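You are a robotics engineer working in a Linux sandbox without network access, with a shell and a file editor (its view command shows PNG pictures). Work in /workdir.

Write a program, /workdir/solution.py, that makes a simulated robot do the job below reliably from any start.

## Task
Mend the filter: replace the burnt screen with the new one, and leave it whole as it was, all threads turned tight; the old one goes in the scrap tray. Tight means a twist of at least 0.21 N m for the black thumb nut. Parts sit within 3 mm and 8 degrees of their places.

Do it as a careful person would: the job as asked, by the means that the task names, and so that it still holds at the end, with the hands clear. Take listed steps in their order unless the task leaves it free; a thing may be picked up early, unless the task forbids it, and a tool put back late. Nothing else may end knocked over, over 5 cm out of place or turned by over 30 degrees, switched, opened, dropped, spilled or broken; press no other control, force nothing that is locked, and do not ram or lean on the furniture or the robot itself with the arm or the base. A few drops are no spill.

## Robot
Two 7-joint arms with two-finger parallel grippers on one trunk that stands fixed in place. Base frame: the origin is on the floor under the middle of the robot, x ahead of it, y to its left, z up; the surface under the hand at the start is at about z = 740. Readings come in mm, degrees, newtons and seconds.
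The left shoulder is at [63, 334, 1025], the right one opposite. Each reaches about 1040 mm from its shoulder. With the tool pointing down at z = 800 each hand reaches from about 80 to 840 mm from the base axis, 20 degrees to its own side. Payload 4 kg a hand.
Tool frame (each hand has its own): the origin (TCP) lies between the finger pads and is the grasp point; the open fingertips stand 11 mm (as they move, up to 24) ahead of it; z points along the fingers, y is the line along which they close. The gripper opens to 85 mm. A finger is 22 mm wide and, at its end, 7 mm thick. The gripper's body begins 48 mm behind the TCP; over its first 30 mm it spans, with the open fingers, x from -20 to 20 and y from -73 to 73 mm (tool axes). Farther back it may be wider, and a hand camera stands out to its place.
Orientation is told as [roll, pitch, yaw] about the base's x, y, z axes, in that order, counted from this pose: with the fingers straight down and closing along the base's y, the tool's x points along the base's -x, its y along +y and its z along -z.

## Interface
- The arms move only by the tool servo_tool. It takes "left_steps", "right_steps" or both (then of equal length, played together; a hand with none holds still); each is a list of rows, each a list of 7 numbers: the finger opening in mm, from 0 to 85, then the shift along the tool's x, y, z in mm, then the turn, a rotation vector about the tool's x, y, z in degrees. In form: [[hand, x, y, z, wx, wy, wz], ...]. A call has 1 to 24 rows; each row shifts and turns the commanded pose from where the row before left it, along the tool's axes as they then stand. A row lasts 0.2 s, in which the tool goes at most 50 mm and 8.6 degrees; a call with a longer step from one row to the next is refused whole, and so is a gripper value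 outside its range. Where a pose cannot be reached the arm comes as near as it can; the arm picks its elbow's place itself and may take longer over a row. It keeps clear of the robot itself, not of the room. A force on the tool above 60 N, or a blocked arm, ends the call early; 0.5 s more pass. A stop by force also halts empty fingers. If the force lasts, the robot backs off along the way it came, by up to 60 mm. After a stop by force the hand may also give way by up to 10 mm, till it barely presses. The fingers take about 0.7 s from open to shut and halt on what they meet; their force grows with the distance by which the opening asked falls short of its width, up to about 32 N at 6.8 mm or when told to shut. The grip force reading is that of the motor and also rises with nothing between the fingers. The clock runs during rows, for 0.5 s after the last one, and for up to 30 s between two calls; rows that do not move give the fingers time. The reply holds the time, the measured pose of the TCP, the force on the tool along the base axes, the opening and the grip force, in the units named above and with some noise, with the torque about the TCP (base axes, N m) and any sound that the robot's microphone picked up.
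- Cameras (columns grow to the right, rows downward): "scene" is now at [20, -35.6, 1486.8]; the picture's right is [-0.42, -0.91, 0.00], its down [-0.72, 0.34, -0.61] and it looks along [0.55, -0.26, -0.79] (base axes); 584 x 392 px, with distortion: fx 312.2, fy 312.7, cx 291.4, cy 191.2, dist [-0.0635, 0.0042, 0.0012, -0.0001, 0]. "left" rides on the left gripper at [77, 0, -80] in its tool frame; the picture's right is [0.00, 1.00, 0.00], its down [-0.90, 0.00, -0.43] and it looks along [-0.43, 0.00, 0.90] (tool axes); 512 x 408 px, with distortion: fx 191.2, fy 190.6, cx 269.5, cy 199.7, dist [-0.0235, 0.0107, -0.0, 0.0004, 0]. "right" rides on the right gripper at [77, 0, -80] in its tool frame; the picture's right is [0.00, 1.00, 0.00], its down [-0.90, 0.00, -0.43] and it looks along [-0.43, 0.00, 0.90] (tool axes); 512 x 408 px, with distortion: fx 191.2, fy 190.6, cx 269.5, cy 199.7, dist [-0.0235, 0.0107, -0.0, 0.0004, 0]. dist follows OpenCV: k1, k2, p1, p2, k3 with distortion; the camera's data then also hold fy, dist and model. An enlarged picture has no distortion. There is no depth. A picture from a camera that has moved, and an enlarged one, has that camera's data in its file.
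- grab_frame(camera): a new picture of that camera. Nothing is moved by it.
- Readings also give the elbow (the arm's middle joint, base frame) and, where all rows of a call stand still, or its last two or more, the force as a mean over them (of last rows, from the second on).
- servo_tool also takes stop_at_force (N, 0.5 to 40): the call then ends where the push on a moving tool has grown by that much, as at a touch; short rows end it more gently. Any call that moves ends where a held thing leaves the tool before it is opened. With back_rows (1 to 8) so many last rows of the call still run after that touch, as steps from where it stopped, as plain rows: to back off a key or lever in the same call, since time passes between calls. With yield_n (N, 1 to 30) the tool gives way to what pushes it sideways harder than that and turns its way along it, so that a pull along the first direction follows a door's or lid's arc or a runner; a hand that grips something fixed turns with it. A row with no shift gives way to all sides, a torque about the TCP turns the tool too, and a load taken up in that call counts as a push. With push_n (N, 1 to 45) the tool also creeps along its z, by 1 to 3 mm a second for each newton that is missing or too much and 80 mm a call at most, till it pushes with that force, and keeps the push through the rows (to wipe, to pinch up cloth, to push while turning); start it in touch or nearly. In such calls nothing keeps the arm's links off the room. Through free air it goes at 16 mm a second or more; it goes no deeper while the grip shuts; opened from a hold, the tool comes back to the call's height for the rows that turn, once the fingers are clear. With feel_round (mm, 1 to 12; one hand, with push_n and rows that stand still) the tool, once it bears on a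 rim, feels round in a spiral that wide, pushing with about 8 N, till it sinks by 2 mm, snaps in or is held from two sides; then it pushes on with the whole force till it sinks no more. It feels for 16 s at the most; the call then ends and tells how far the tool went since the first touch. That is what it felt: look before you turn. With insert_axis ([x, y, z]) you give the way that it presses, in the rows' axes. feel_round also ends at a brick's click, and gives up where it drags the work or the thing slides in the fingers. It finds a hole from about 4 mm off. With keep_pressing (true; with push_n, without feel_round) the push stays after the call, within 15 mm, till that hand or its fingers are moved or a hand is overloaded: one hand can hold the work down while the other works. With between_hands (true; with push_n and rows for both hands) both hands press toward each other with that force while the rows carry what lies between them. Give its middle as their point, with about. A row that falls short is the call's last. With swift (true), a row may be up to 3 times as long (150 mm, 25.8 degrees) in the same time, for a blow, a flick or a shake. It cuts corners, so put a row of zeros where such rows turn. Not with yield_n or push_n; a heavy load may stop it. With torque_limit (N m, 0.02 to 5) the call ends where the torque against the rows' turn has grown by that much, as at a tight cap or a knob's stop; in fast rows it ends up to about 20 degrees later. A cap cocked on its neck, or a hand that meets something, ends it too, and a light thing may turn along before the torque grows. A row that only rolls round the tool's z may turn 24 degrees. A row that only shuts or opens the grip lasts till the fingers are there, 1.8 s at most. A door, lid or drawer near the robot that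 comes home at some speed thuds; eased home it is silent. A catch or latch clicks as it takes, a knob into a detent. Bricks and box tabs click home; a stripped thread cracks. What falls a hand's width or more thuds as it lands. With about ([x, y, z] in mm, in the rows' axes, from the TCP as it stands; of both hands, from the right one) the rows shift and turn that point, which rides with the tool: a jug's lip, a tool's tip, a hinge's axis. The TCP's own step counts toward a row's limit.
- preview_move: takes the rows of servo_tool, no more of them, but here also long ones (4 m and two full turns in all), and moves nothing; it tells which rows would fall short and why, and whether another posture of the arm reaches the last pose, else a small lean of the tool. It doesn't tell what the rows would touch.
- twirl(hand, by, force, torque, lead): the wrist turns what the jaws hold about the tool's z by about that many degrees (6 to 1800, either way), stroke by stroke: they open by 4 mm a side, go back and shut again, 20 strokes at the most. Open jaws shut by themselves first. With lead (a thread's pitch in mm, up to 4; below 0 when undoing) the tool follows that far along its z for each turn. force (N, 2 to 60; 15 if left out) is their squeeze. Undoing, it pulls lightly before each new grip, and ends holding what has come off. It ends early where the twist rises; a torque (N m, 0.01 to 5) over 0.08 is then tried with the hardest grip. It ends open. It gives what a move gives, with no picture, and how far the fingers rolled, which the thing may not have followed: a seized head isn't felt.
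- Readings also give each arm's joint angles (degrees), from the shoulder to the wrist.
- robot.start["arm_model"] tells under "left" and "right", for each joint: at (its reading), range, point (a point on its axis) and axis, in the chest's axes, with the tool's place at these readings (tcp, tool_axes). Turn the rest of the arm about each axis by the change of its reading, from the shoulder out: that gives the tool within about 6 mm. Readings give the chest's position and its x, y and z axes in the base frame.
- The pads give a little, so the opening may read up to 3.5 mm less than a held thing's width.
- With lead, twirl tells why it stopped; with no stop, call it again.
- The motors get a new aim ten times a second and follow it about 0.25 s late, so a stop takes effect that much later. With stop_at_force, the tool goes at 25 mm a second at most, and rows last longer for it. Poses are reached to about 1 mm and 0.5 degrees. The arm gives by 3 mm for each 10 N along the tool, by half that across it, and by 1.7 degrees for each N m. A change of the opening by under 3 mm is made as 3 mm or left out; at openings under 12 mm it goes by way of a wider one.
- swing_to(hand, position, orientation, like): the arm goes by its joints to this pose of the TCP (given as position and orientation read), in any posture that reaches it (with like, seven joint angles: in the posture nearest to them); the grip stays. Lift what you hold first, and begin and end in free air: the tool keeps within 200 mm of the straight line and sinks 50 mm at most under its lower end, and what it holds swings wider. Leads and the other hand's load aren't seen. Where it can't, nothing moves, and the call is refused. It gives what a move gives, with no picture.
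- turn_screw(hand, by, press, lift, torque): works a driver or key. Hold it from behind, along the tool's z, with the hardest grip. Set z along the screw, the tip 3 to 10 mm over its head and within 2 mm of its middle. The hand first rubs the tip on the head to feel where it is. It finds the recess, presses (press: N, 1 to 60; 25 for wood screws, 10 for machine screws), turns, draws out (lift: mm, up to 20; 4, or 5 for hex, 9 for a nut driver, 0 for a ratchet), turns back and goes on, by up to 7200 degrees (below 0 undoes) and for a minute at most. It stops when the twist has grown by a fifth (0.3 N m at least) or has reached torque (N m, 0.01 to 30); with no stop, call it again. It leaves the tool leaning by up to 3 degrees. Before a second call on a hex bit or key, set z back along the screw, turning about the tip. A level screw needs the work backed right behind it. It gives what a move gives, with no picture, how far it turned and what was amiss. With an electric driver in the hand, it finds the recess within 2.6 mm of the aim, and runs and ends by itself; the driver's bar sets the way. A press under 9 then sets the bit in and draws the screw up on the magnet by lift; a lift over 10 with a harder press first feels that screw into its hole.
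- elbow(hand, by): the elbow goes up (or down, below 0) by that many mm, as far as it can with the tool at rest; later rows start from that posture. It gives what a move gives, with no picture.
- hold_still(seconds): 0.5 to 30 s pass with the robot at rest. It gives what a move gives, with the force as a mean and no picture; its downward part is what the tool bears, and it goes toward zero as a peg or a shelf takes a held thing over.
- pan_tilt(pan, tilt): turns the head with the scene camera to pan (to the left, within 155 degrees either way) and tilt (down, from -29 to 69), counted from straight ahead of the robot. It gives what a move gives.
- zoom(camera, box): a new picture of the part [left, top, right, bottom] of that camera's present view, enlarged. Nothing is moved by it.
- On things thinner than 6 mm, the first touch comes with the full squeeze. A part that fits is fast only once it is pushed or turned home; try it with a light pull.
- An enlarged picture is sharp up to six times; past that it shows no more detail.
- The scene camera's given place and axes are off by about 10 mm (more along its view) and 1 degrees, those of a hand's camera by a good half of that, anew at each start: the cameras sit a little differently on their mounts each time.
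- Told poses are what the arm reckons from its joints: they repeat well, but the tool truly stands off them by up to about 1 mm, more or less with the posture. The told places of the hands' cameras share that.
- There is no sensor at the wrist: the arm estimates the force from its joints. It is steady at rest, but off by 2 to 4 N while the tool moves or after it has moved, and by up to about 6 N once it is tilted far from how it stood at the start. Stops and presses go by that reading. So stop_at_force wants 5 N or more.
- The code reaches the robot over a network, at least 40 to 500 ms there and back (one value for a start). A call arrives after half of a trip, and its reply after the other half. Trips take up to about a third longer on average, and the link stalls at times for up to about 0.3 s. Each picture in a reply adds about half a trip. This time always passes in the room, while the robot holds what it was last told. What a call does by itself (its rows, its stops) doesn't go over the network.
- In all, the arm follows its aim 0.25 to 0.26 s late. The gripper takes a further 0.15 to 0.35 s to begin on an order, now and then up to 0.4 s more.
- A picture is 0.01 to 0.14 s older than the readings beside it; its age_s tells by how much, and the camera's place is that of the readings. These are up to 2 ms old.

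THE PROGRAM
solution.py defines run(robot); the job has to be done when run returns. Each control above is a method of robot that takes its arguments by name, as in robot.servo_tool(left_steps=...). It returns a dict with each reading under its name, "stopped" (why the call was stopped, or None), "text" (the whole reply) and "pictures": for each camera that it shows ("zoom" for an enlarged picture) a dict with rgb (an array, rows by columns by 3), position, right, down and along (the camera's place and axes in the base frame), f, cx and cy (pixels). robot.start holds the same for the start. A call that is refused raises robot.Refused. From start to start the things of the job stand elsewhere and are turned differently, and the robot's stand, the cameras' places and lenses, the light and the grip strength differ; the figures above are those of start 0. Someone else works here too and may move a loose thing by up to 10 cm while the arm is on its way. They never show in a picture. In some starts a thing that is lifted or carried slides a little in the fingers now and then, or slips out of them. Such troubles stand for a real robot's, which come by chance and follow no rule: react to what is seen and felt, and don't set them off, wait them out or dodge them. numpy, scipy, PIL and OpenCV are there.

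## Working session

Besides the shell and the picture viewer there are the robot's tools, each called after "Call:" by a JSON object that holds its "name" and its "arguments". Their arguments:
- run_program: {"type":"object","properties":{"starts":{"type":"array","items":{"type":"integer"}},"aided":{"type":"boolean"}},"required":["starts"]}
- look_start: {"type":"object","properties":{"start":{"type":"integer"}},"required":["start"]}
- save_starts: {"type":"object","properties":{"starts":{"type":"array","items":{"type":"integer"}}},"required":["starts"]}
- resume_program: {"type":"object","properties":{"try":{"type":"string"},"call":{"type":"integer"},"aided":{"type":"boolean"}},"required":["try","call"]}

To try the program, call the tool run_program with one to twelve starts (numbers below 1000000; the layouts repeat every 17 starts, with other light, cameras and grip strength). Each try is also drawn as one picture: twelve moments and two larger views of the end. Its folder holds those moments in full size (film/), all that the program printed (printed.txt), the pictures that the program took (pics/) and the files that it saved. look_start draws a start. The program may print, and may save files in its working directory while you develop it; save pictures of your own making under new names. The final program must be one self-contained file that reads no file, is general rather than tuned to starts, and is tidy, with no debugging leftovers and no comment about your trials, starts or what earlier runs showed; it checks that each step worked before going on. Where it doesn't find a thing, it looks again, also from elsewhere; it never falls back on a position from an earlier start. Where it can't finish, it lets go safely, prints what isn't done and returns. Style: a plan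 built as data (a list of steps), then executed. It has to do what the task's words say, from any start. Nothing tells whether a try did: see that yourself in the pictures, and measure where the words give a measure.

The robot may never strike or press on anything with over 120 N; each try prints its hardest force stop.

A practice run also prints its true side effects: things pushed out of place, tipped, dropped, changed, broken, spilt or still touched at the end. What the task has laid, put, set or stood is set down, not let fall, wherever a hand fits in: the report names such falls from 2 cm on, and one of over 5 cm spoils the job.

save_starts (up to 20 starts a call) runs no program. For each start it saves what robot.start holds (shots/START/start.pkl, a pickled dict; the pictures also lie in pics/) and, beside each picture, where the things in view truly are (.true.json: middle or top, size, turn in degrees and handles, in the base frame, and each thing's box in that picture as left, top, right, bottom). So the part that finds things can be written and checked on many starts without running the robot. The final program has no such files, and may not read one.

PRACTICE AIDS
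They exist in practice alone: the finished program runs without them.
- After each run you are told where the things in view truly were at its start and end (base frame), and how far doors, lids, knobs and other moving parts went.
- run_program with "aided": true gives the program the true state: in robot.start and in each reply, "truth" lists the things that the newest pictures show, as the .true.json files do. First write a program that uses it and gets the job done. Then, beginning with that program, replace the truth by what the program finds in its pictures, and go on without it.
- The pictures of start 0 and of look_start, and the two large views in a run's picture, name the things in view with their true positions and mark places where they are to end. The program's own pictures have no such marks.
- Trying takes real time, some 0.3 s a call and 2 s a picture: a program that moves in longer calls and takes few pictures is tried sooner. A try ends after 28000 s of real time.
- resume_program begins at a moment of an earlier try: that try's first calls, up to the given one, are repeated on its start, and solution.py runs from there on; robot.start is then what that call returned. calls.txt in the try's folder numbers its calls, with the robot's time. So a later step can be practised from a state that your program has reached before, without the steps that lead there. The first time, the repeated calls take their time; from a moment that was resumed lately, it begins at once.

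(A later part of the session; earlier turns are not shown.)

```bash
cd /workdir; sed -n 420,800p dev/main.py
```

```text
    def play(self, rows, **options):
        """Run rows with the present opening; returns why they were stopped, or None."""
        for first in range(0, len(rows), 24):
            steps = [[float(self.opening), *map(float, row)] for row in rows[first:first + 24]]
            self.reading = self.robot.servo_tool(**{f"{self.side}_steps": steps}, **options)
            stopped = self.reading["stopped"] or ""
            if stopped or "push_n" in options:
                self.aim = self.pose
            if "arm on something" in stopped:
                raise Trouble("the arm meets something")
            if "left the tool" in stopped or (self.opening == 0 and self.width < 20):
                raise Setback("the fingers are empty")
            if stopped:
                return stopped
        return None

    def move(self, position, yaw=None, lean=0.0, step=40.0, **options):
        """Go in a straight line; returns False if a touch ended the move."""
        for _ in range(3):
            start, axes = self.aim
            turn, tilt = 0.0, np.zeros(3)
            if yaw is not None:
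                roll = self.reading[f"{self.side}_joint angles"][6]
                swing = self.easy_yaw(position) - self.easy_yaw(start)
                turn = wrap(roll + yaw - self.yaw - swing) - roll + swing
                tilt = ((about("z", turn) * axes).inv() * tool_axes(yaw, lean)).as_rotvec(degrees=True)
            count = 1 + int(max(np.linalg.norm(position - start) / step, (abs(turn) + np.linalg.norm(tilt)) / 8))
            rows, (here, facing) = [], self.aim
            for share in np.arange(1, count + 1) / count:
                turned = about("z", share * turn) * axes * Rotation.from_rotvec(share * tilt, degrees=True)
                there = start + share * (position - start)
                there -= self.overreach(there, turned)
                rows.append(np.r_[facing.inv().apply(there - here), (facing.inv() * turned).as_rotvec(degrees=True)])
                here, facing = there, turned
            stopped = self.play(rows + [np.zeros(6)], **options)
            if stopped and "stop_at_force" in options:
                return False
            if stopped:
                raise Setback(stopped)
            if self.settled(here, facing):
                return True
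        raise Trouble("the arm does not reach its aim")

    def settled(self, position, axes):
        """Whether the tool came to this pose. The aim on record follows the readings slowly."""
        for _ in range(3):
            off, twist = self.pose[0] - position, (axes.inv() * self.pose[1]).as_rotvec()
            if np.linalg.norm(off) < 2 and np.degrees(np.linalg.norm(twist)) < 1.5:
                self.aim = position + 0.35 * off, axes * Rotation.from_rotvec(0.35 * twist)
                return True
            self.play([np.zeros(6)] * 3)
        self.aim = self.pose
        return False

    def move_to_height(self, z, **options):
        return self.move(at(self.aim[0], z), **options)

    def lower(self, z, force, step):
        """Feel straight down toward the height z; returns the height at which the tool ends."""
        start, axes = self.aim
        count = 1 + int(abs(start[2] - z) / step)
        row = np.r_[axes.inv().apply([0, 0, (z - start[2]) / count]), 0, 0, 0]
        if not self.play([row] * count, stop_at_force=force):
            self.aim = at(start, z), axes
        return self.pose[0][2]

    def set_opening(self, opening):
        self.opening = opening
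        self.play([np.zeros(6)])

    def grips_something(self):
        self.reading = self.robot.hold_still(seconds=1.0)
        return self.opening == 0 and self.width > 20

    def twirl(self, by, **options):
        """Turn the nut along its thread; returns why that stopped."""
        self.reading = self.robot.twirl(hand=self.side, by=by, force=30, lead=float(np.sign(by) * PITCH), **options)
        self.aim = self.pose
        self.opening = 0 if self.width < 2 * NUT.radius + 3 else self.width
        return self.reading["stopped"] or ""

    def look(self, points):
        """An enlarged picture that takes in these points."""
        (origin, axes), whole = self.first
        position, facing = self.pose
        pixels = whole.remount(self.mount).project(origin + (axes * facing.inv()).apply(points - position))
        size = np.array(whole.rgb.shape[1::-1])
        half = size / 2 * np.clip((np.ptp(pixels, axis=0) / size).max(), 1 / 6, 1)
        middle = np.clip((pixels.min(0) + pixels.max(0)) / 2, half, size - half)
        reply = self.robot.zoom(camera=self.side, box=np.r_[middle - half, middle + half].tolist())
        picture = reply["pictures"]["zoom"]
        self.shifts.append(position + facing.apply(CAMERA) - picture["position"])
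        return View(picture, self.mount, np.median(self.shifts, axis=0))


def around(xy, radius, *heights):
    return np.vstack([circle(radius)[0] + at(xy, z) for z in heights])


def hand_balls(opening):
    """Balls that stand for the gripper, its camera and the wrist: x, y, z in the tool frame, and radius."""
    half = opening / 2
    finger = [[-5, half + 4, 16, 7], [5, half + 4, 16, 7], [0, half + 14, -5, 14], [0, half + 22, -25, 16]]
    side = np.array(finger + [[0, 55, -45, 22], [0, 15, -70, 28], [77, 15, -80, 25]])
    middle = [[0, 0, -115, 40], [0, 0, -175, 42], [0, 0, -240, 46], [0, 0, -WRIST, 60]]
    return np.vstack([side, side * (1, -1, 1, 1), middle])


def lowest_grip(lean):
    """The height of the TCP at which the leaning fingers just clear the floor."""
    return FINGERTIPS * np.cos(np.radians(lean)) + 11 * abs(np.sin(np.radians(lean))) + 1.5


# ---------------------------------------------------------------------------- the job

@dataclass
class Hold:
    """How a part sits in the hand."""
    part: Part
    top: np.ndarray  # the middle of its top, in the tool frame
    lean: float = 0.0  # of the tool when the part is upright
    lie: float = None  # if it is carried on its side: the heading of its axis, counted from the tool's yaw

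    @classmethod
    def planned(cls, part, lean=0.0):
        rise = part.height - max(part.grip, lowest_grip(lean))
        return cls(part, tool_axes(0, lean).inv().apply([0, 0, rise]), lean)

    @property
    def lying(self):
        return self.lie is not None

    @property
    def width(self):
        return self.part.height if self.lying and self.lie % 180 else 2 * self.part.radius

    @property
    def height(self):
        return 2 * self.part.radius if self.lying else self.part.height

    @property
    def opening(self):
        return min(self.width + 2 * FINGER_GAP, 85.0)

    @property
    def foot(self):
        """Where the part's foot end is, in the tool frame."""
        down = -toward(self.lie) / 2 if self.lying else np.array([0, 0, -1])
        return self.top + tool_axes(0, self.lean).inv().apply(self.part.height * down)

    def tool_place(self, foot, yaw):
        """Where the TCP is when the part rests on foot."""
        return foot + (0, 0, self.height) - tool_axes(yaw, self.lean).apply(self.top)


def righting_grip(part, places, heading):
    """The grip from which a quarter turn of the hand stands a lying part up: Hold, TCP places, yaw and lean."""
    yaw, upright = heading + 180, LYING_LEAN + 90
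    inset = min(part.height - lowest_grip(upright) - 2, 14)
    top = toward(heading) * part.height / 2 + (0, 0, part.radius)
    position = at(top - toward(heading) * inset, max(part.radius, lowest_grip(LYING_LEAN)))
    hold = Hold(part, tool_axes(yaw, LYING_LEAN).inv().apply(top - position), upright)
    return hold, places + position, yaw, LYING_LEAN


def shifting_grip(part, places, heading, lie):
    """A grip from above on a lying part's flanks or ends: Hold, TCP places, yaw and lean."""
    height = lowest_grip(0) + 1
    hold = Hold(part, np.array([0, 0, height - 2 * part.radius]), lie=lie)
    return hold, places + (0, 0, height), heading - lie, 0.0


class Job:
    def __init__(self, robot):
        self.robot = robot
        self.arm = Arm(robot, "right")
        self.mat = self.block = self.tray = None  # Boxes
        self.loose = {}  # the last known foot of each part that is off the filter
        self.yaws = {}  # with which the parts were set down
        self.hold = None

    # ------------------------------------------------------------------ getting about

    def travel(self, xy, yaw, back=0.0, z=0.0):
        """Go over a place, or so far back from it, so high that even a sliding part clears the filter."""
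        clear = ROD_TOP + FINGERTIPS + (self.hold.part.height + 4 if self.hold else 14)
        if self.arm.aim[0][2] < clear - 2:
            self.arm.move_to_height(clear, step=25)
        if self.arm.leaning:
            self.arm.move(self.arm.aim[0], self.arm.yaw)
        self.arm.move(at(xy, max(z, clear)) - tool_axes(yaw).apply([back, 0, 0]), yaw, step=30)

    def other_parts(self, part):
        return [Box(foot[:2], radius=other.radius, top=foot[2] + other.height)
                for other, foot in self.loose.items() if other is not part]

    def obstacles(self, part):
        """What is on the mat besides a part."""
        stack = Box(self.block.centre, radius=BELL.radius, top=THREAD_START + NUT.height)
        return self.other_parts(part) + [stack, replace(self.block, size=(PORT_SPAN, BLOCK_SIZE[1])), self.tray]

    def room(self, hold, positions, yaw, lean):
        """For each place of the TCP: how far the hand stays from other things, less any strain on the arm."""
        balls = hand_balls(hold.opening)
        points = positions[:, None] + tool_axes(yaw, lean).apply(balls[:, :3])
        open_ground = Box(self.mat.centre - (200, 0), np.add(self.mat.size, (400, 0)), radius=20)
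        walls = [(abs(box.gap(points)) if box is self.tray else box.gap(points), box.top)
                 for box in self.obstacles(hold.part)] + [(-open_ground.gap(points), CLUTTER_TOP)]
        gaps = [np.where(points[..., 2] > top, np.hypot(np.maximum(gap, 0), points[..., 2] - top), gap)
                for gap, top in walls]
        room = (np.min(gaps, axis=0) - balls[:, 3]).min(1)
        return np.minimum(room, 25) - 5 * self.arm.strain(positions, yaw, lean)

    def best_yaw(self, hold, feet):
        """For each place of a part's foot: the roomiest yaw to hold it with, and that room."""
        def room(yaw):
            now = self.room(hold, hold.tool_place(feet, yaw), yaw, hold.lean)
            if hold.lying:
                later = self.room(*righting_grip(hold.part, feet, yaw + hold.lie))
                now = np.minimum(now, np.where(later > 2, later, later / 100 - 5))
            return now - 0.02 * abs(wrap(yaw - self.yaws.get(hold.part, self.arm.easy_yaw(feet))))

        yaws = np.arange(0.0, 360.0, 15.0)
        rooms = np.array([room(yaw) for yaw in yaws])
        return yaws[rooms.argmax(0)], rooms.max(0)

    def floor(self, xy):
        """The height of what a part stands on at xy."""
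        if self.tray and self.tray.gap(xy) < 0:
            return TRAY_FLOOR
        return BLOCK_Z if self.block.gap(xy) < 0 else MAT_Z

    # ------------------------------------------------------------------ finding things

    def overviews(self):
        """Pictures of the whole mat, each from another place."""
        for shift, turn in (((0, 0), 0), ((0, 80), -50), ((0, -80), 50), ((-70, 0), 0)):
            xy = self.mat.centre + shift
            self.travel(xy, 180 + turn, back=15, z=1040)
            yield self.arm.look(around(self.mat.centre, 0.62 * max(self.mat.size), MAT_Z))

    def scan(self, *shapes, avoid=()):
        """The likeliest places of shapes on the mat, each as a Box."""
        avoid = list(avoid)

        def allowed(xy):
            return np.all([self.mat.gap(xy) < 40] + [box.gap(xy) > 0 for box in avoid], axis=0)

        for view in self.overviews():
            for shape in shapes:
                grain = 1.0 if len(shape.turns) == 1 else 2.0
                score, place, turn = search(view, shape, self.mat.centre, max(self.mat.size) / 2 + 40, grain, allowed)
                if score > 0.3:
                    yield Box(place[:2], turn=turn)
                    avoid.append(Box(place[:2], radius=12))

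    def find_box(self, name, shape, known):
        """Stand over the block or the tray. Returns its place and turn, and the picture."""
        for guess in chain([known] if known else [], self.scan(shape)):
            xy = guess.centre
            for _ in range(3):
                self.travel(xy, self.arm.easy_yaw(xy), STAND_OFF)
                view = self.arm.look(np.vstack([around(xy, 75, shape.heights[0]), around(xy, 15, ROD_TOP)]))
                score, place, turn = search(view, shape, xy, 30, 1.2)
                if score < 0.35:
                    break
                if np.linalg.norm(place[:2] - xy) < 8:
                    return place[:2], turn, view
                xy = place[:2]
        raise Trouble(f"the {name} is not to be seen")

    def find_tray(self):
        xy, turn, _ = self.find_box("scrap tray", TRAY, self.tray)
        self.tray = Box(xy, TRAY_SIZE, turn, top=TRAY_RIM)

    def find_filter(self):
        """Stand over the filter and measure its block. Returns the picture."""
        xy, turn, view = self.find_box("filter", BLOCK, self.block)
        pose, _ = fit(lambda p: [(view, placed(BLOCK.outline, at(p, BLOCK_Z), about("z", p[2])))],
                      [*xy, turn], [3, 3, 3], (3, 1.5, 0.8))
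        self.block = Box(pose[:2], BLOCK_SIZE, pose[2], top=BLOCK_Z)
        return view

    def find_rod(self):
        """The place of the rod's bare tip."""
        self.find_filter()
        view = self.arm.look(around(self.block.centre, 10, ROD_TOP))
        xy, _ = fit(lambda p: [(view, placed(circle(ROD_TIP), at(p, ROD_TOP), about("z", 0)))],
                    self.block.centre, [0.7, 0.7], (1.0, 0.6, 0.4))
        return xy

    def foot_on_rod(self, part):
        """The middle of a part's foot on the rod, or None if it is not there."""
        steep = self.find_filter()
        rod = self.block.centre
        self.travel(rod, self.arm.easy_yaw(rod))
        slant = self.arm.look(around(rod, part.radius + 12, part.seat, ROD_TOP + NUT.height))
        score, top, _ = search(slant, top_of(part, np.arange(part.seat - 2, ROD_TOP + 2, 2)), rod, 1.5, 0.5)
        top, share = fit(lambda p: [(view, edges(part, p, view.eye)) for view in (steep, slant)],
                         at(rod, top[2]), [0.7, 0.7, 3], (2, 1, 0.6))
        return top - (0, 0, part.height) if score > 0.3 and share > 0.4 else None

    def sight(self, part, xy):
        """Look from above for a loose part near xy. Returns a Sighting, or None."""
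        for back in (STAND_OFF, 0, STAND_OFF):
            place = at(xy, self.floor(xy))
            self.travel(xy, self.best_yaw(Hold.planned(part), place[None])[0][0], back)
            view = self.arm.look(around(xy, 55, place[2], place[2] + part.height))
            seen = standing_in(view, part, place) or lying_in(view, part, place)
            if seen and np.linalg.norm(seen.place[:2] - xy) < 10:
                return seen
            if seen:
                xy = seen.place[:2]
        return None

    def find_part(self, part):
        """Stand over a loose part, wherever it has got to. Returns a Sighting."""
        last = self.loose.get(part, self.block.centre)[:2]
        shapes = top_of(part, [MAT_Z]), side_of(part, MAT_Z), top_of(part, [BLOCK_Z])
        for guess in chain([Box(last)], self.scan(*shapes, avoid=self.other_parts(part))):
            seen = self.sight(part, guess.centre)
            if not seen:
                continue
            self.loose[part] = seen.place
            if seen.heading is not None:  # a part falls with its top away from where its foot was
                seen.heading += 180 * (toward(seen.heading)[:2] @ (seen.place[:2] - last) < 0)
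                self.loose[part] = seen.place - FOOT_HINT * toward(seen.heading)
            return seen
        raise Trouble(f"the {part.name} is not to be seen")

    def check_hold(self):
        """Measure how the part sits in the hand, as it may have slid; returns whether that worked."""
        part = self.hold.part
        position, axes = self.arm.pose
        top = position + axes.apply(self.hold.top)
        foot, slack = top[2] - part.height, FINGERTIPS - self.hold.top[2]
        view = self.arm.look(around(top, part.radius + 9, top[2], foot - slack))
        position = view.told_eye - axes.apply(CAMERA)

        def model(p):
            tilt = axes * about("y", -p[3]) * tool_axes(0).inv()
            return [(view, edges(part, position + axes.apply(p[:3]), view.eye, tilt))]

        shape = top_of(part, foot + np.arange(-slack, 12))
        hold, least = None, 0.45
        for span, spread in ((0, [0.3, 0.5, 3, 0.1]), (10, [4, 1, 4, 6])):  # slid along its axis, or anyhow
            _, seen, _ = search(view, shape, top, span, 0.5)
            values, share = fit(model, np.r_[axes.inv().apply(seen - position), self.hold.lean], spread, (2, 1, 0.6))
            if share > least:
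                hold, least = Hold(part, values[:3], values[3]), share + 0.15
        self.hold = hold or self.hold
        return hold is not None

    # ------------------------------------------------------------------ taking and putting

    def descend(self, position, yaw, lean=0.0):
        """Go over a place and down to it, where nothing should be in the way."""
        self.arm.move(at(position, self.arm.aim[0][2]), yaw, lean)
        if not self.arm.move(position, yaw, lean, stop_at_force=9):
            raise Setback("something is in the hand's way")

    def grip(self, hold, top):
        self.arm.set_opening(0)
        if abs(self.arm.width - hold.width) > 4:
            raise Setback(f"what the fingers hold is not the {hold.part.name}")
        position, axes = self.arm.pose
        self.hold = replace(hold, top=axes.inv().apply(top - position) * (1, 0, 1))

    def release(self):
        self.arm.set_opening(self.hold.opening)
        self.hold = None

    def reach_on_rod(self, part, foot):
        self.arm.opening = Hold.planned(part).opening
        self.descend(foot + (0, 0, part.grip), self.arm.easy_yaw(foot))

    def take(self, part):
        foot = None if part in self.loose else self.foot_on_rod(part)
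        if foot is not None:
            return self.take_from_filter(part, foot)
```

```bash
cd /workdir; sed -n 800,1120p dev/main.py; cat dev/t3.py; cat dev/stage.py
```

```text
            return self.take_from_filter(part, foot)
        seen = self.find_part(part)
        return self.take_standing(part, seen) if seen.heading is None else self.take_lying(part, seen)

    def take_from_filter(self, part, foot):
        if part is NUT:
            self.unscrew(foot)
        else:
            self.reach_on_rod(part, foot)
            self.grip(Hold.planned(part), foot + (0, 0, part.height))
        if not self.arm.move_to_height(ROD_TOP + FINGERTIPS + part.height + 4, stop_at_force=15):
            self.release()
            raise Setback(f"the {part.name} sticks on the rod")

    def unscrew(self, foot):
        for _ in range(8):
            self.reach_on_rod(NUT, foot)
            if "come off" in self.arm.twirl(-1800):
                self.hold = Hold.planned(NUT)
                return
            self.arm.set_opening(Hold.planned(NUT).opening)
            foot = self.foot_on_rod(NUT)
            if foot is None:
                raise Setback("the thumb nut has left the rod")
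        raise Trouble("the thumb nut does not come off")

    def take_standing(self, part, seen):
        """Grip a part from above; the hand leans only if it does not reach the part otherwise."""
        easy = self.arm.easy_yaw(seen.place)
        for lean in (0, 15, 30):
            hold = Hold.planned(part, lean)
            if not self.arm.overreach(hold.tool_place(seen.place, easy), tool_axes(easy, lean)).any():
                break
        yaw = self.best_yaw(hold, seen.place[None])[0][0]
        top = seen.place + (0, 0, part.height)
        self.arm.opening = hold.opening
        self.travel(top, yaw)
        self.descend(top + (0, 0, FINGERTIPS + 12), yaw, lean)
        near = self.arm.look(around(top, part.radius + 12, top[2], seen.place[2]))
        score, again, _ = search(near, top_of(part, [seen.place[2]]), top, 10, 0.4)
        if score < 0.4 or np.linalg.norm(again - top) > 3:
            raise Setback(f"the {part.name} is not where it was")
        top, _ = fit(lambda p: [(view, edges(part, p, view.eye)) for view in (seen.view, near)],
                     top, [2, 2, 1], (1.5, 1, 0.6))
        self.descend(hold.tool_place(at(top, seen.place[2]), yaw), yaw, lean)
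        self.grip(hold, top)

    def take_lying(self, part, seen):
        """Grip a fallen part so as to stand it up or, for want of room, to lay it on free ground first."""
        fallen = part, seen.place[None], seen.heading
        grips = [shifting_grip(*fallen, lie) for lie in (180, 270, 0, 90)]
        if part is not BURNT:  # scrap may stay on its side
            grips.insert(0, righting_grip(*fallen))
        hold, (position,), yaw, lean = max(grips, key=lambda grip: min(self.room(*grip)[0], 1))
        self.arm.opening = hold.opening
        self.travel(seen.place, yaw)
        self.descend(position, yaw, lean)
        self.grip(hold, position + tool_axes(yaw, lean).apply(hold.top))

    def set_down(self, foot, yaw):
        """Let the held part down on foot, and let go."""
        self.arm.move(at(self.hold.tool_place(foot, yaw), self.arm.aim[0][2]), yaw, self.hold.lean)
        if not self.hold.lying:
            self.check_hold()
        hold = self.hold
        place = hold.tool_place(foot, yaw)
        self.descend(place + (0, 0, 8), yaw, hold.lean)
        if self.arm.lower(place[2] - OVERTRAVEL, force=6, step=1.5) < place[2] - OVERTRAVEL + 2:
            raise Setback(f"the {hold.part.name} meets no ground")
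        self.release()
        self.loose[hold.part] = foot - FOOT_HINT * toward(yaw + hold.lie) if hold.lying else foot
        self.yaws[hold.part] = yaw
        self.arm.move_to_height(foot[2] + hold.height + FINGERTIPS + 12, step=20)

    def free_places(self, hold):
        """Places on the mat for a held part, each with a yaw: the best first, and well apart."""
        size = hold.part.height / 2 if hold.lying else hold.part.radius
        feet = np.insert(grid(self.mat.centre, 18, 10.0).reshape(-1, 2), 2, MAT_Z, axis=1)
        gaps = np.min([box.gap(feet) for box in self.obstacles(hold.part)], axis=0) - size
        free = ((gaps > 5) & (self.mat.gap(feet) < -size - 20)
                & (np.linalg.norm((feet - self.arm.shoulder)[:, :2], axis=1) < REACH - 60))
        feet, gaps = feet[free], gaps[free]
        yaws, room = self.best_yaw(hold, feet)
        way = np.linalg.norm(feet[:, :2] - self.block.centre, axis=1)
        merit = room + 4 * np.minimum(room - 5, 0) + np.minimum(gaps, 55) - 0.03 * way
        merit[room < -12] = -np.inf
        while np.isfinite(merit).any():
            best = merit.argmax()
            yield feet[best], yaws[best]
            merit[np.linalg.norm(feet - feet[best], axis=1) < 40] = -np.inf

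    def put_on_mat(self):
        for foot, yaw in self.free_places(self.hold):
            self.travel(foot, yaw, STAND_OFF)
            view = self.arm.look(around(foot, 60, MAT_Z))
            patch = grid(foot, 20, 2.0)
            near = np.linalg.norm(patch - foot[:2], axis=2) < self.hold.part.radius + 16
            if coloured(view.plan(patch, MAT_Z), "green")[near].mean() > 0.93:
                return self.set_down(foot, yaw)
        raise Trouble("there is no free place on the mat")

    def put_below(self):
        """Let the held part down on whatever is under it."""
        self.arm.lower(MAT_Z, force=6, step=2.5)
        self.release()

    def put_in_tray(self):
        self.find_tray()
        foot = at(self.tray.centre, TRAY_FLOOR)
        self.set_down(foot, self.best_yaw(self.hold, foot[None])[0][0])

    def put_on_filter(self):
        part = self.hold.part
        rest = THREAD_START if part is NUT else part.seat
        for _ in range(2):
            if self.hold.lying or abs(self.hold.lean) > 8:
                break
            rod = self.find_rod()
            yaw = self.arm.easy_yaw(rod)
            self.travel(rod, yaw)
            if not self.check_hold():
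                break
            for foot in (ROD_TOP + 9, ROD_TOP + 4):
                self.descend(self.hold.tool_place(at(rod, foot), yaw), yaw, self.hold.lean)
            if self.slide_down(self.hold.tool_place(at(rod, rest), yaw)[2]):
                self.loose.pop(part, None)
                if part is NUT:
                    self.arm.twirl(1800, torque=TWIST)
                return self.release()
        self.put_on_mat()
        raise Setback(f"the {part.name} needs a new grip")

    def slide_down(self, z):
        """Lower the held part over the rod; returns whether it came to rest at the TCP height z."""
        for _ in range(3):
            if self.arm.lower(z - OVERTRAVEL, force=10, step=2.5) < z + 3:
                return True
            down = self.arm.aim[1].inv().apply([0, 0, -1]).tolist()
            self.arm.play([np.zeros(6)] * 3, push_n=10, feel_round=3, insert_axis=down)
            if self.arm.pose[0][2] < z + 3:
                return True
        return False

    # ------------------------------------------------------------------ the steps

    def rest_left_arm(self):
        Arm(self.robot, "left").move(np.array(LEFT_REST))

    def find_mat(self):
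        for head in (None, (-12, 52), (-40, 52), (15, 52), (-12, 35)):
            if head:
                self.robot.pan_tilt(pan=head[0], tilt=head[1])
            view = View(self.robot.grab_frame(camera="scene")["pictures"]["scene"])
            self.mat = mat_in(view, np.array([600.0, -100.0]), 500)
            if self.mat and min(self.mat.size) > 280:
                return
        raise Trouble("the mat is not to be seen")

    def calibrate(self):
        """Find the hand camera's mount error from pictures of the filter taken all round it."""
        for self.block in self.scan(BLOCK):
            for _ in range(2):
                if self.calibrate_at(self.block):
                    return
        raise Trouble("the filter is not to be seen")

    def calibrate_at(self, block):
        nut_top = NUT.seat + NUT.height
        shape = top_of(NUT, NUT.seat + np.arange(-20, 21, 4))
        views, pixels = [], []
        self.arm.mount = np.zeros(6)
        for turn, z, back, aside in ((-90, 950, 20, 0), (-90, 905, 0, 20), (0, 905, 45, -25),
                                     (0, 930, 0, 25), (90, 905, 0, 0), (90, 940, 45, -25)):
            yaw = self.arm.easy_yaw(block.centre) + turn
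            self.travel(at(block.centre, 0) + tool_axes(yaw).apply([0, aside, 0]), yaw, back, z)
            view = self.arm.look(np.vstack([around(block.centre, 75, BLOCK_Z), around(block.centre, 35, nut_top)]))
            score, top, _ = search(view, shape, block.centre, 35, 0.6)
            if score < 0.35:
                return False
            views.append(view)
            pixels.append(view.project(top))
        spread = np.array([4, 4, 8, 0.5, 0.5, 0.5])

        def misses(p):
            seen = [view.remount(p).project(at(p[6:], nut_top)) for view in views]
            return np.r_[(np.array(seen) - pixels).ravel() / 2, p[:6] / spread]

        rough = least_squares(misses, np.r_[np.zeros(6), block.centre], loss="soft_l1").x
        _, _, turn = search(views[0].remount(rough), BLOCK, rough[6:], 6, 1.2)

        def model(p):
            outline = placed(BLOCK.outline, at(p[6:], BLOCK_Z), about("z", p[8]))
            return [(view.remount(p), np.hstack([outline, edges(NUT, at(p[6:], nut_top), view.eye)]))
                    for view in views]

        values, share = fit(model, np.r_[rough, turn], np.r_[spread, 3, 3, 3], (4, 3, 1.5, 1, 0.7))
        self.arm.mount = values[:6]
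        self.block = Box(values[6:8], BLOCK_SIZE, values[8], top=BLOCK_Z)
        return share > 0.55

    def take_stock(self):
        self.mat = mat_in(next(self.overviews()), self.mat.centre, 260) or self.mat
        self.find_tray()
        self.find_part(NEW)

    def transfer(self, part, goal):
        """Bring a part from wherever it is to the mat, the tray or the filter."""
        put = {"mat": self.put_on_mat, "tray": self.put_in_tray, "filter": self.put_on_filter}[goal]
        for _ in range(12):
            try:
                if not self.hold:
                    self.take(part)
                put()
                if self.arrived(part, goal):
                    return
            except Setback:
                self.recover(part)
        raise Trouble(f"the {part.name} could not be brought to the {goal}")

    def arrived(self, part, goal):
        if goal == "filter":
            foot = self.foot_on_rod(part)
            return foot is not None and foot[2] < (THREAD_START if part is NUT else part.seat + 2)
        seen = self.find_part(part)
        return goal == "mat" or self.tray.gap(seen.place) < 0

    def recover(self, part):
        """Unless the part is still held, open the hand and note where the part is likely to be."""
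        if self.hold:
            if self.arm.grips_something():
                return
            position, axes = self.arm.pose
            xy = (position + axes.apply(self.hold.foot))[:2]
            self.loose.pop(part, None)
            if np.linalg.norm(xy - self.block.centre) > 20:
                self.loose[part] = at(xy, self.floor(xy))
        self.hold = None
        self.arm.set_opening(max(self.arm.opening, Hold.planned(part).opening))

    def tighten(self):
        """Turn the nut down, until it is seen on its seat and then holds against the twist."""
        for _ in range(10):
            foot = self.foot_on_rod(NUT)
            if foot is None:
                raise Trouble("the thumb nut is not on the rod")
            self.reach_on_rod(NUT, foot)
            firm = "rose to the torque" in self.arm.twirl(1800, torque=TWIST)
            self.arm.set_opening(Hold.planned(NUT).opening)
            if firm and foot[2] < NUT.seat + 2:
                return
        raise Trouble("the thumb nut does not come tight on its seat")

    def check_tray(self):
        self.find_tray()
        if not self.arrived(BURNT, "tray"):
            self.transfer(BURNT, "tray")

    def withdraw(self):
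        self.travel(self.arm.aim[0], self.arm.yaw, z=1000)

    def let_go(self):
        """Set down anything that is held, on the mat if that can be done, and take the open hand up."""
        for put in (self.put_on_mat, self.put_below):
            with suppress(Trouble, self.robot.Refused):
                if self.hold:
                    put()
        self.hold = None
        with suppress(Trouble, self.robot.Refused):
            self.arm.set_opening(min(self.arm.width + 2 * FINGER_GAP, 85.0))
            self.withdraw()


def run(robot):
    job = Job(robot)
    for index, (_, method, *arguments) in enumerate(PLAN):
        try:
            getattr(job, method)(*arguments)
        except (Trouble, robot.Refused) as trouble:
            job.let_go()
            print(f"Stopped: {trouble}. Not done: {'; '.join(step[0] for step in PLAN[index:])}.")
            return
    print("The new screen is in, the thumb nut is tight, and the burnt screen is in the scrap tray.")
def _run(robot):
    job = Job(robot)
    for _, m, *args in PLAN[:7]:
        getattr(job, m)(*args)
    job.take(BURNT)
    a = job.arm
    foot, yaw = next(job.free_places(replace(Hold.planned(BURNT), lean=62.0)))
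    xy = foot[:2] + 20 * toward(yaw)[:2]
    job.travel(xy, yaw); a.move(at(xy, 960), yaw, 62); a.move(at(xy, 810)); a.lower(760, 6, 1.5); job.release(); a.move_to_height(900)
    job.loose[BURNT] = at(xy + 40 * toward(yaw + 180)[:2], 741)
    _log('#### toppled')
    job.transfer(BURNT, 'tray')
    job.check_tray()
    _S['truth'].clear(); job.arm.look(around(job.block.centre, 80, 780))

# ----- staging for resumed tries
def _job(robot, start, mount, block, tray, mat, loose):
    class R:
        def __getattr__(s, n): return first if n == 'start' else getattr(robot, n)
    first = pickle.load(open(f'/workdir/shots/{start}/start.pkl', 'rb'))
    job = Job(R()); a = job.arm
    a.reading = robot.hold_still(seconds=0.5); a.aim = a.pose; a.mount = np.array(mount); a.opening = 50
    job.block = Box(np.array(block[:2]), BLOCK_SIZE, block[2], top=BLOCK_Z); job.tray = Box(np.array(tray[:2]), TRAY_SIZE, tray[2], top=TRAY_RIM)
    job.mat = mat; job.loose = {p: np.array(v, float) for p, v in loose.items()}
    return job
def _job1(robot):
    job = _job(robot, 1, [-0.27, 1.67, 4.97, 0.14, 0.22, -0.28], [715.8, -238.4, 75.3], [579, -256, 87], Box(np.array([690, -155.5]), (340, 340)),
               {NEW: [673, -42, 741], NUT: [640, -126, 741], RETAINER: [581, -155, 741], BELL: [561, -76, 741], BURNT: [579, -255, 745]})
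    job.mat = mat_in(next(job.overviews()), job.mat.centre, 260); _log('mat', job.mat)
    return job
VERBOSE = True
```

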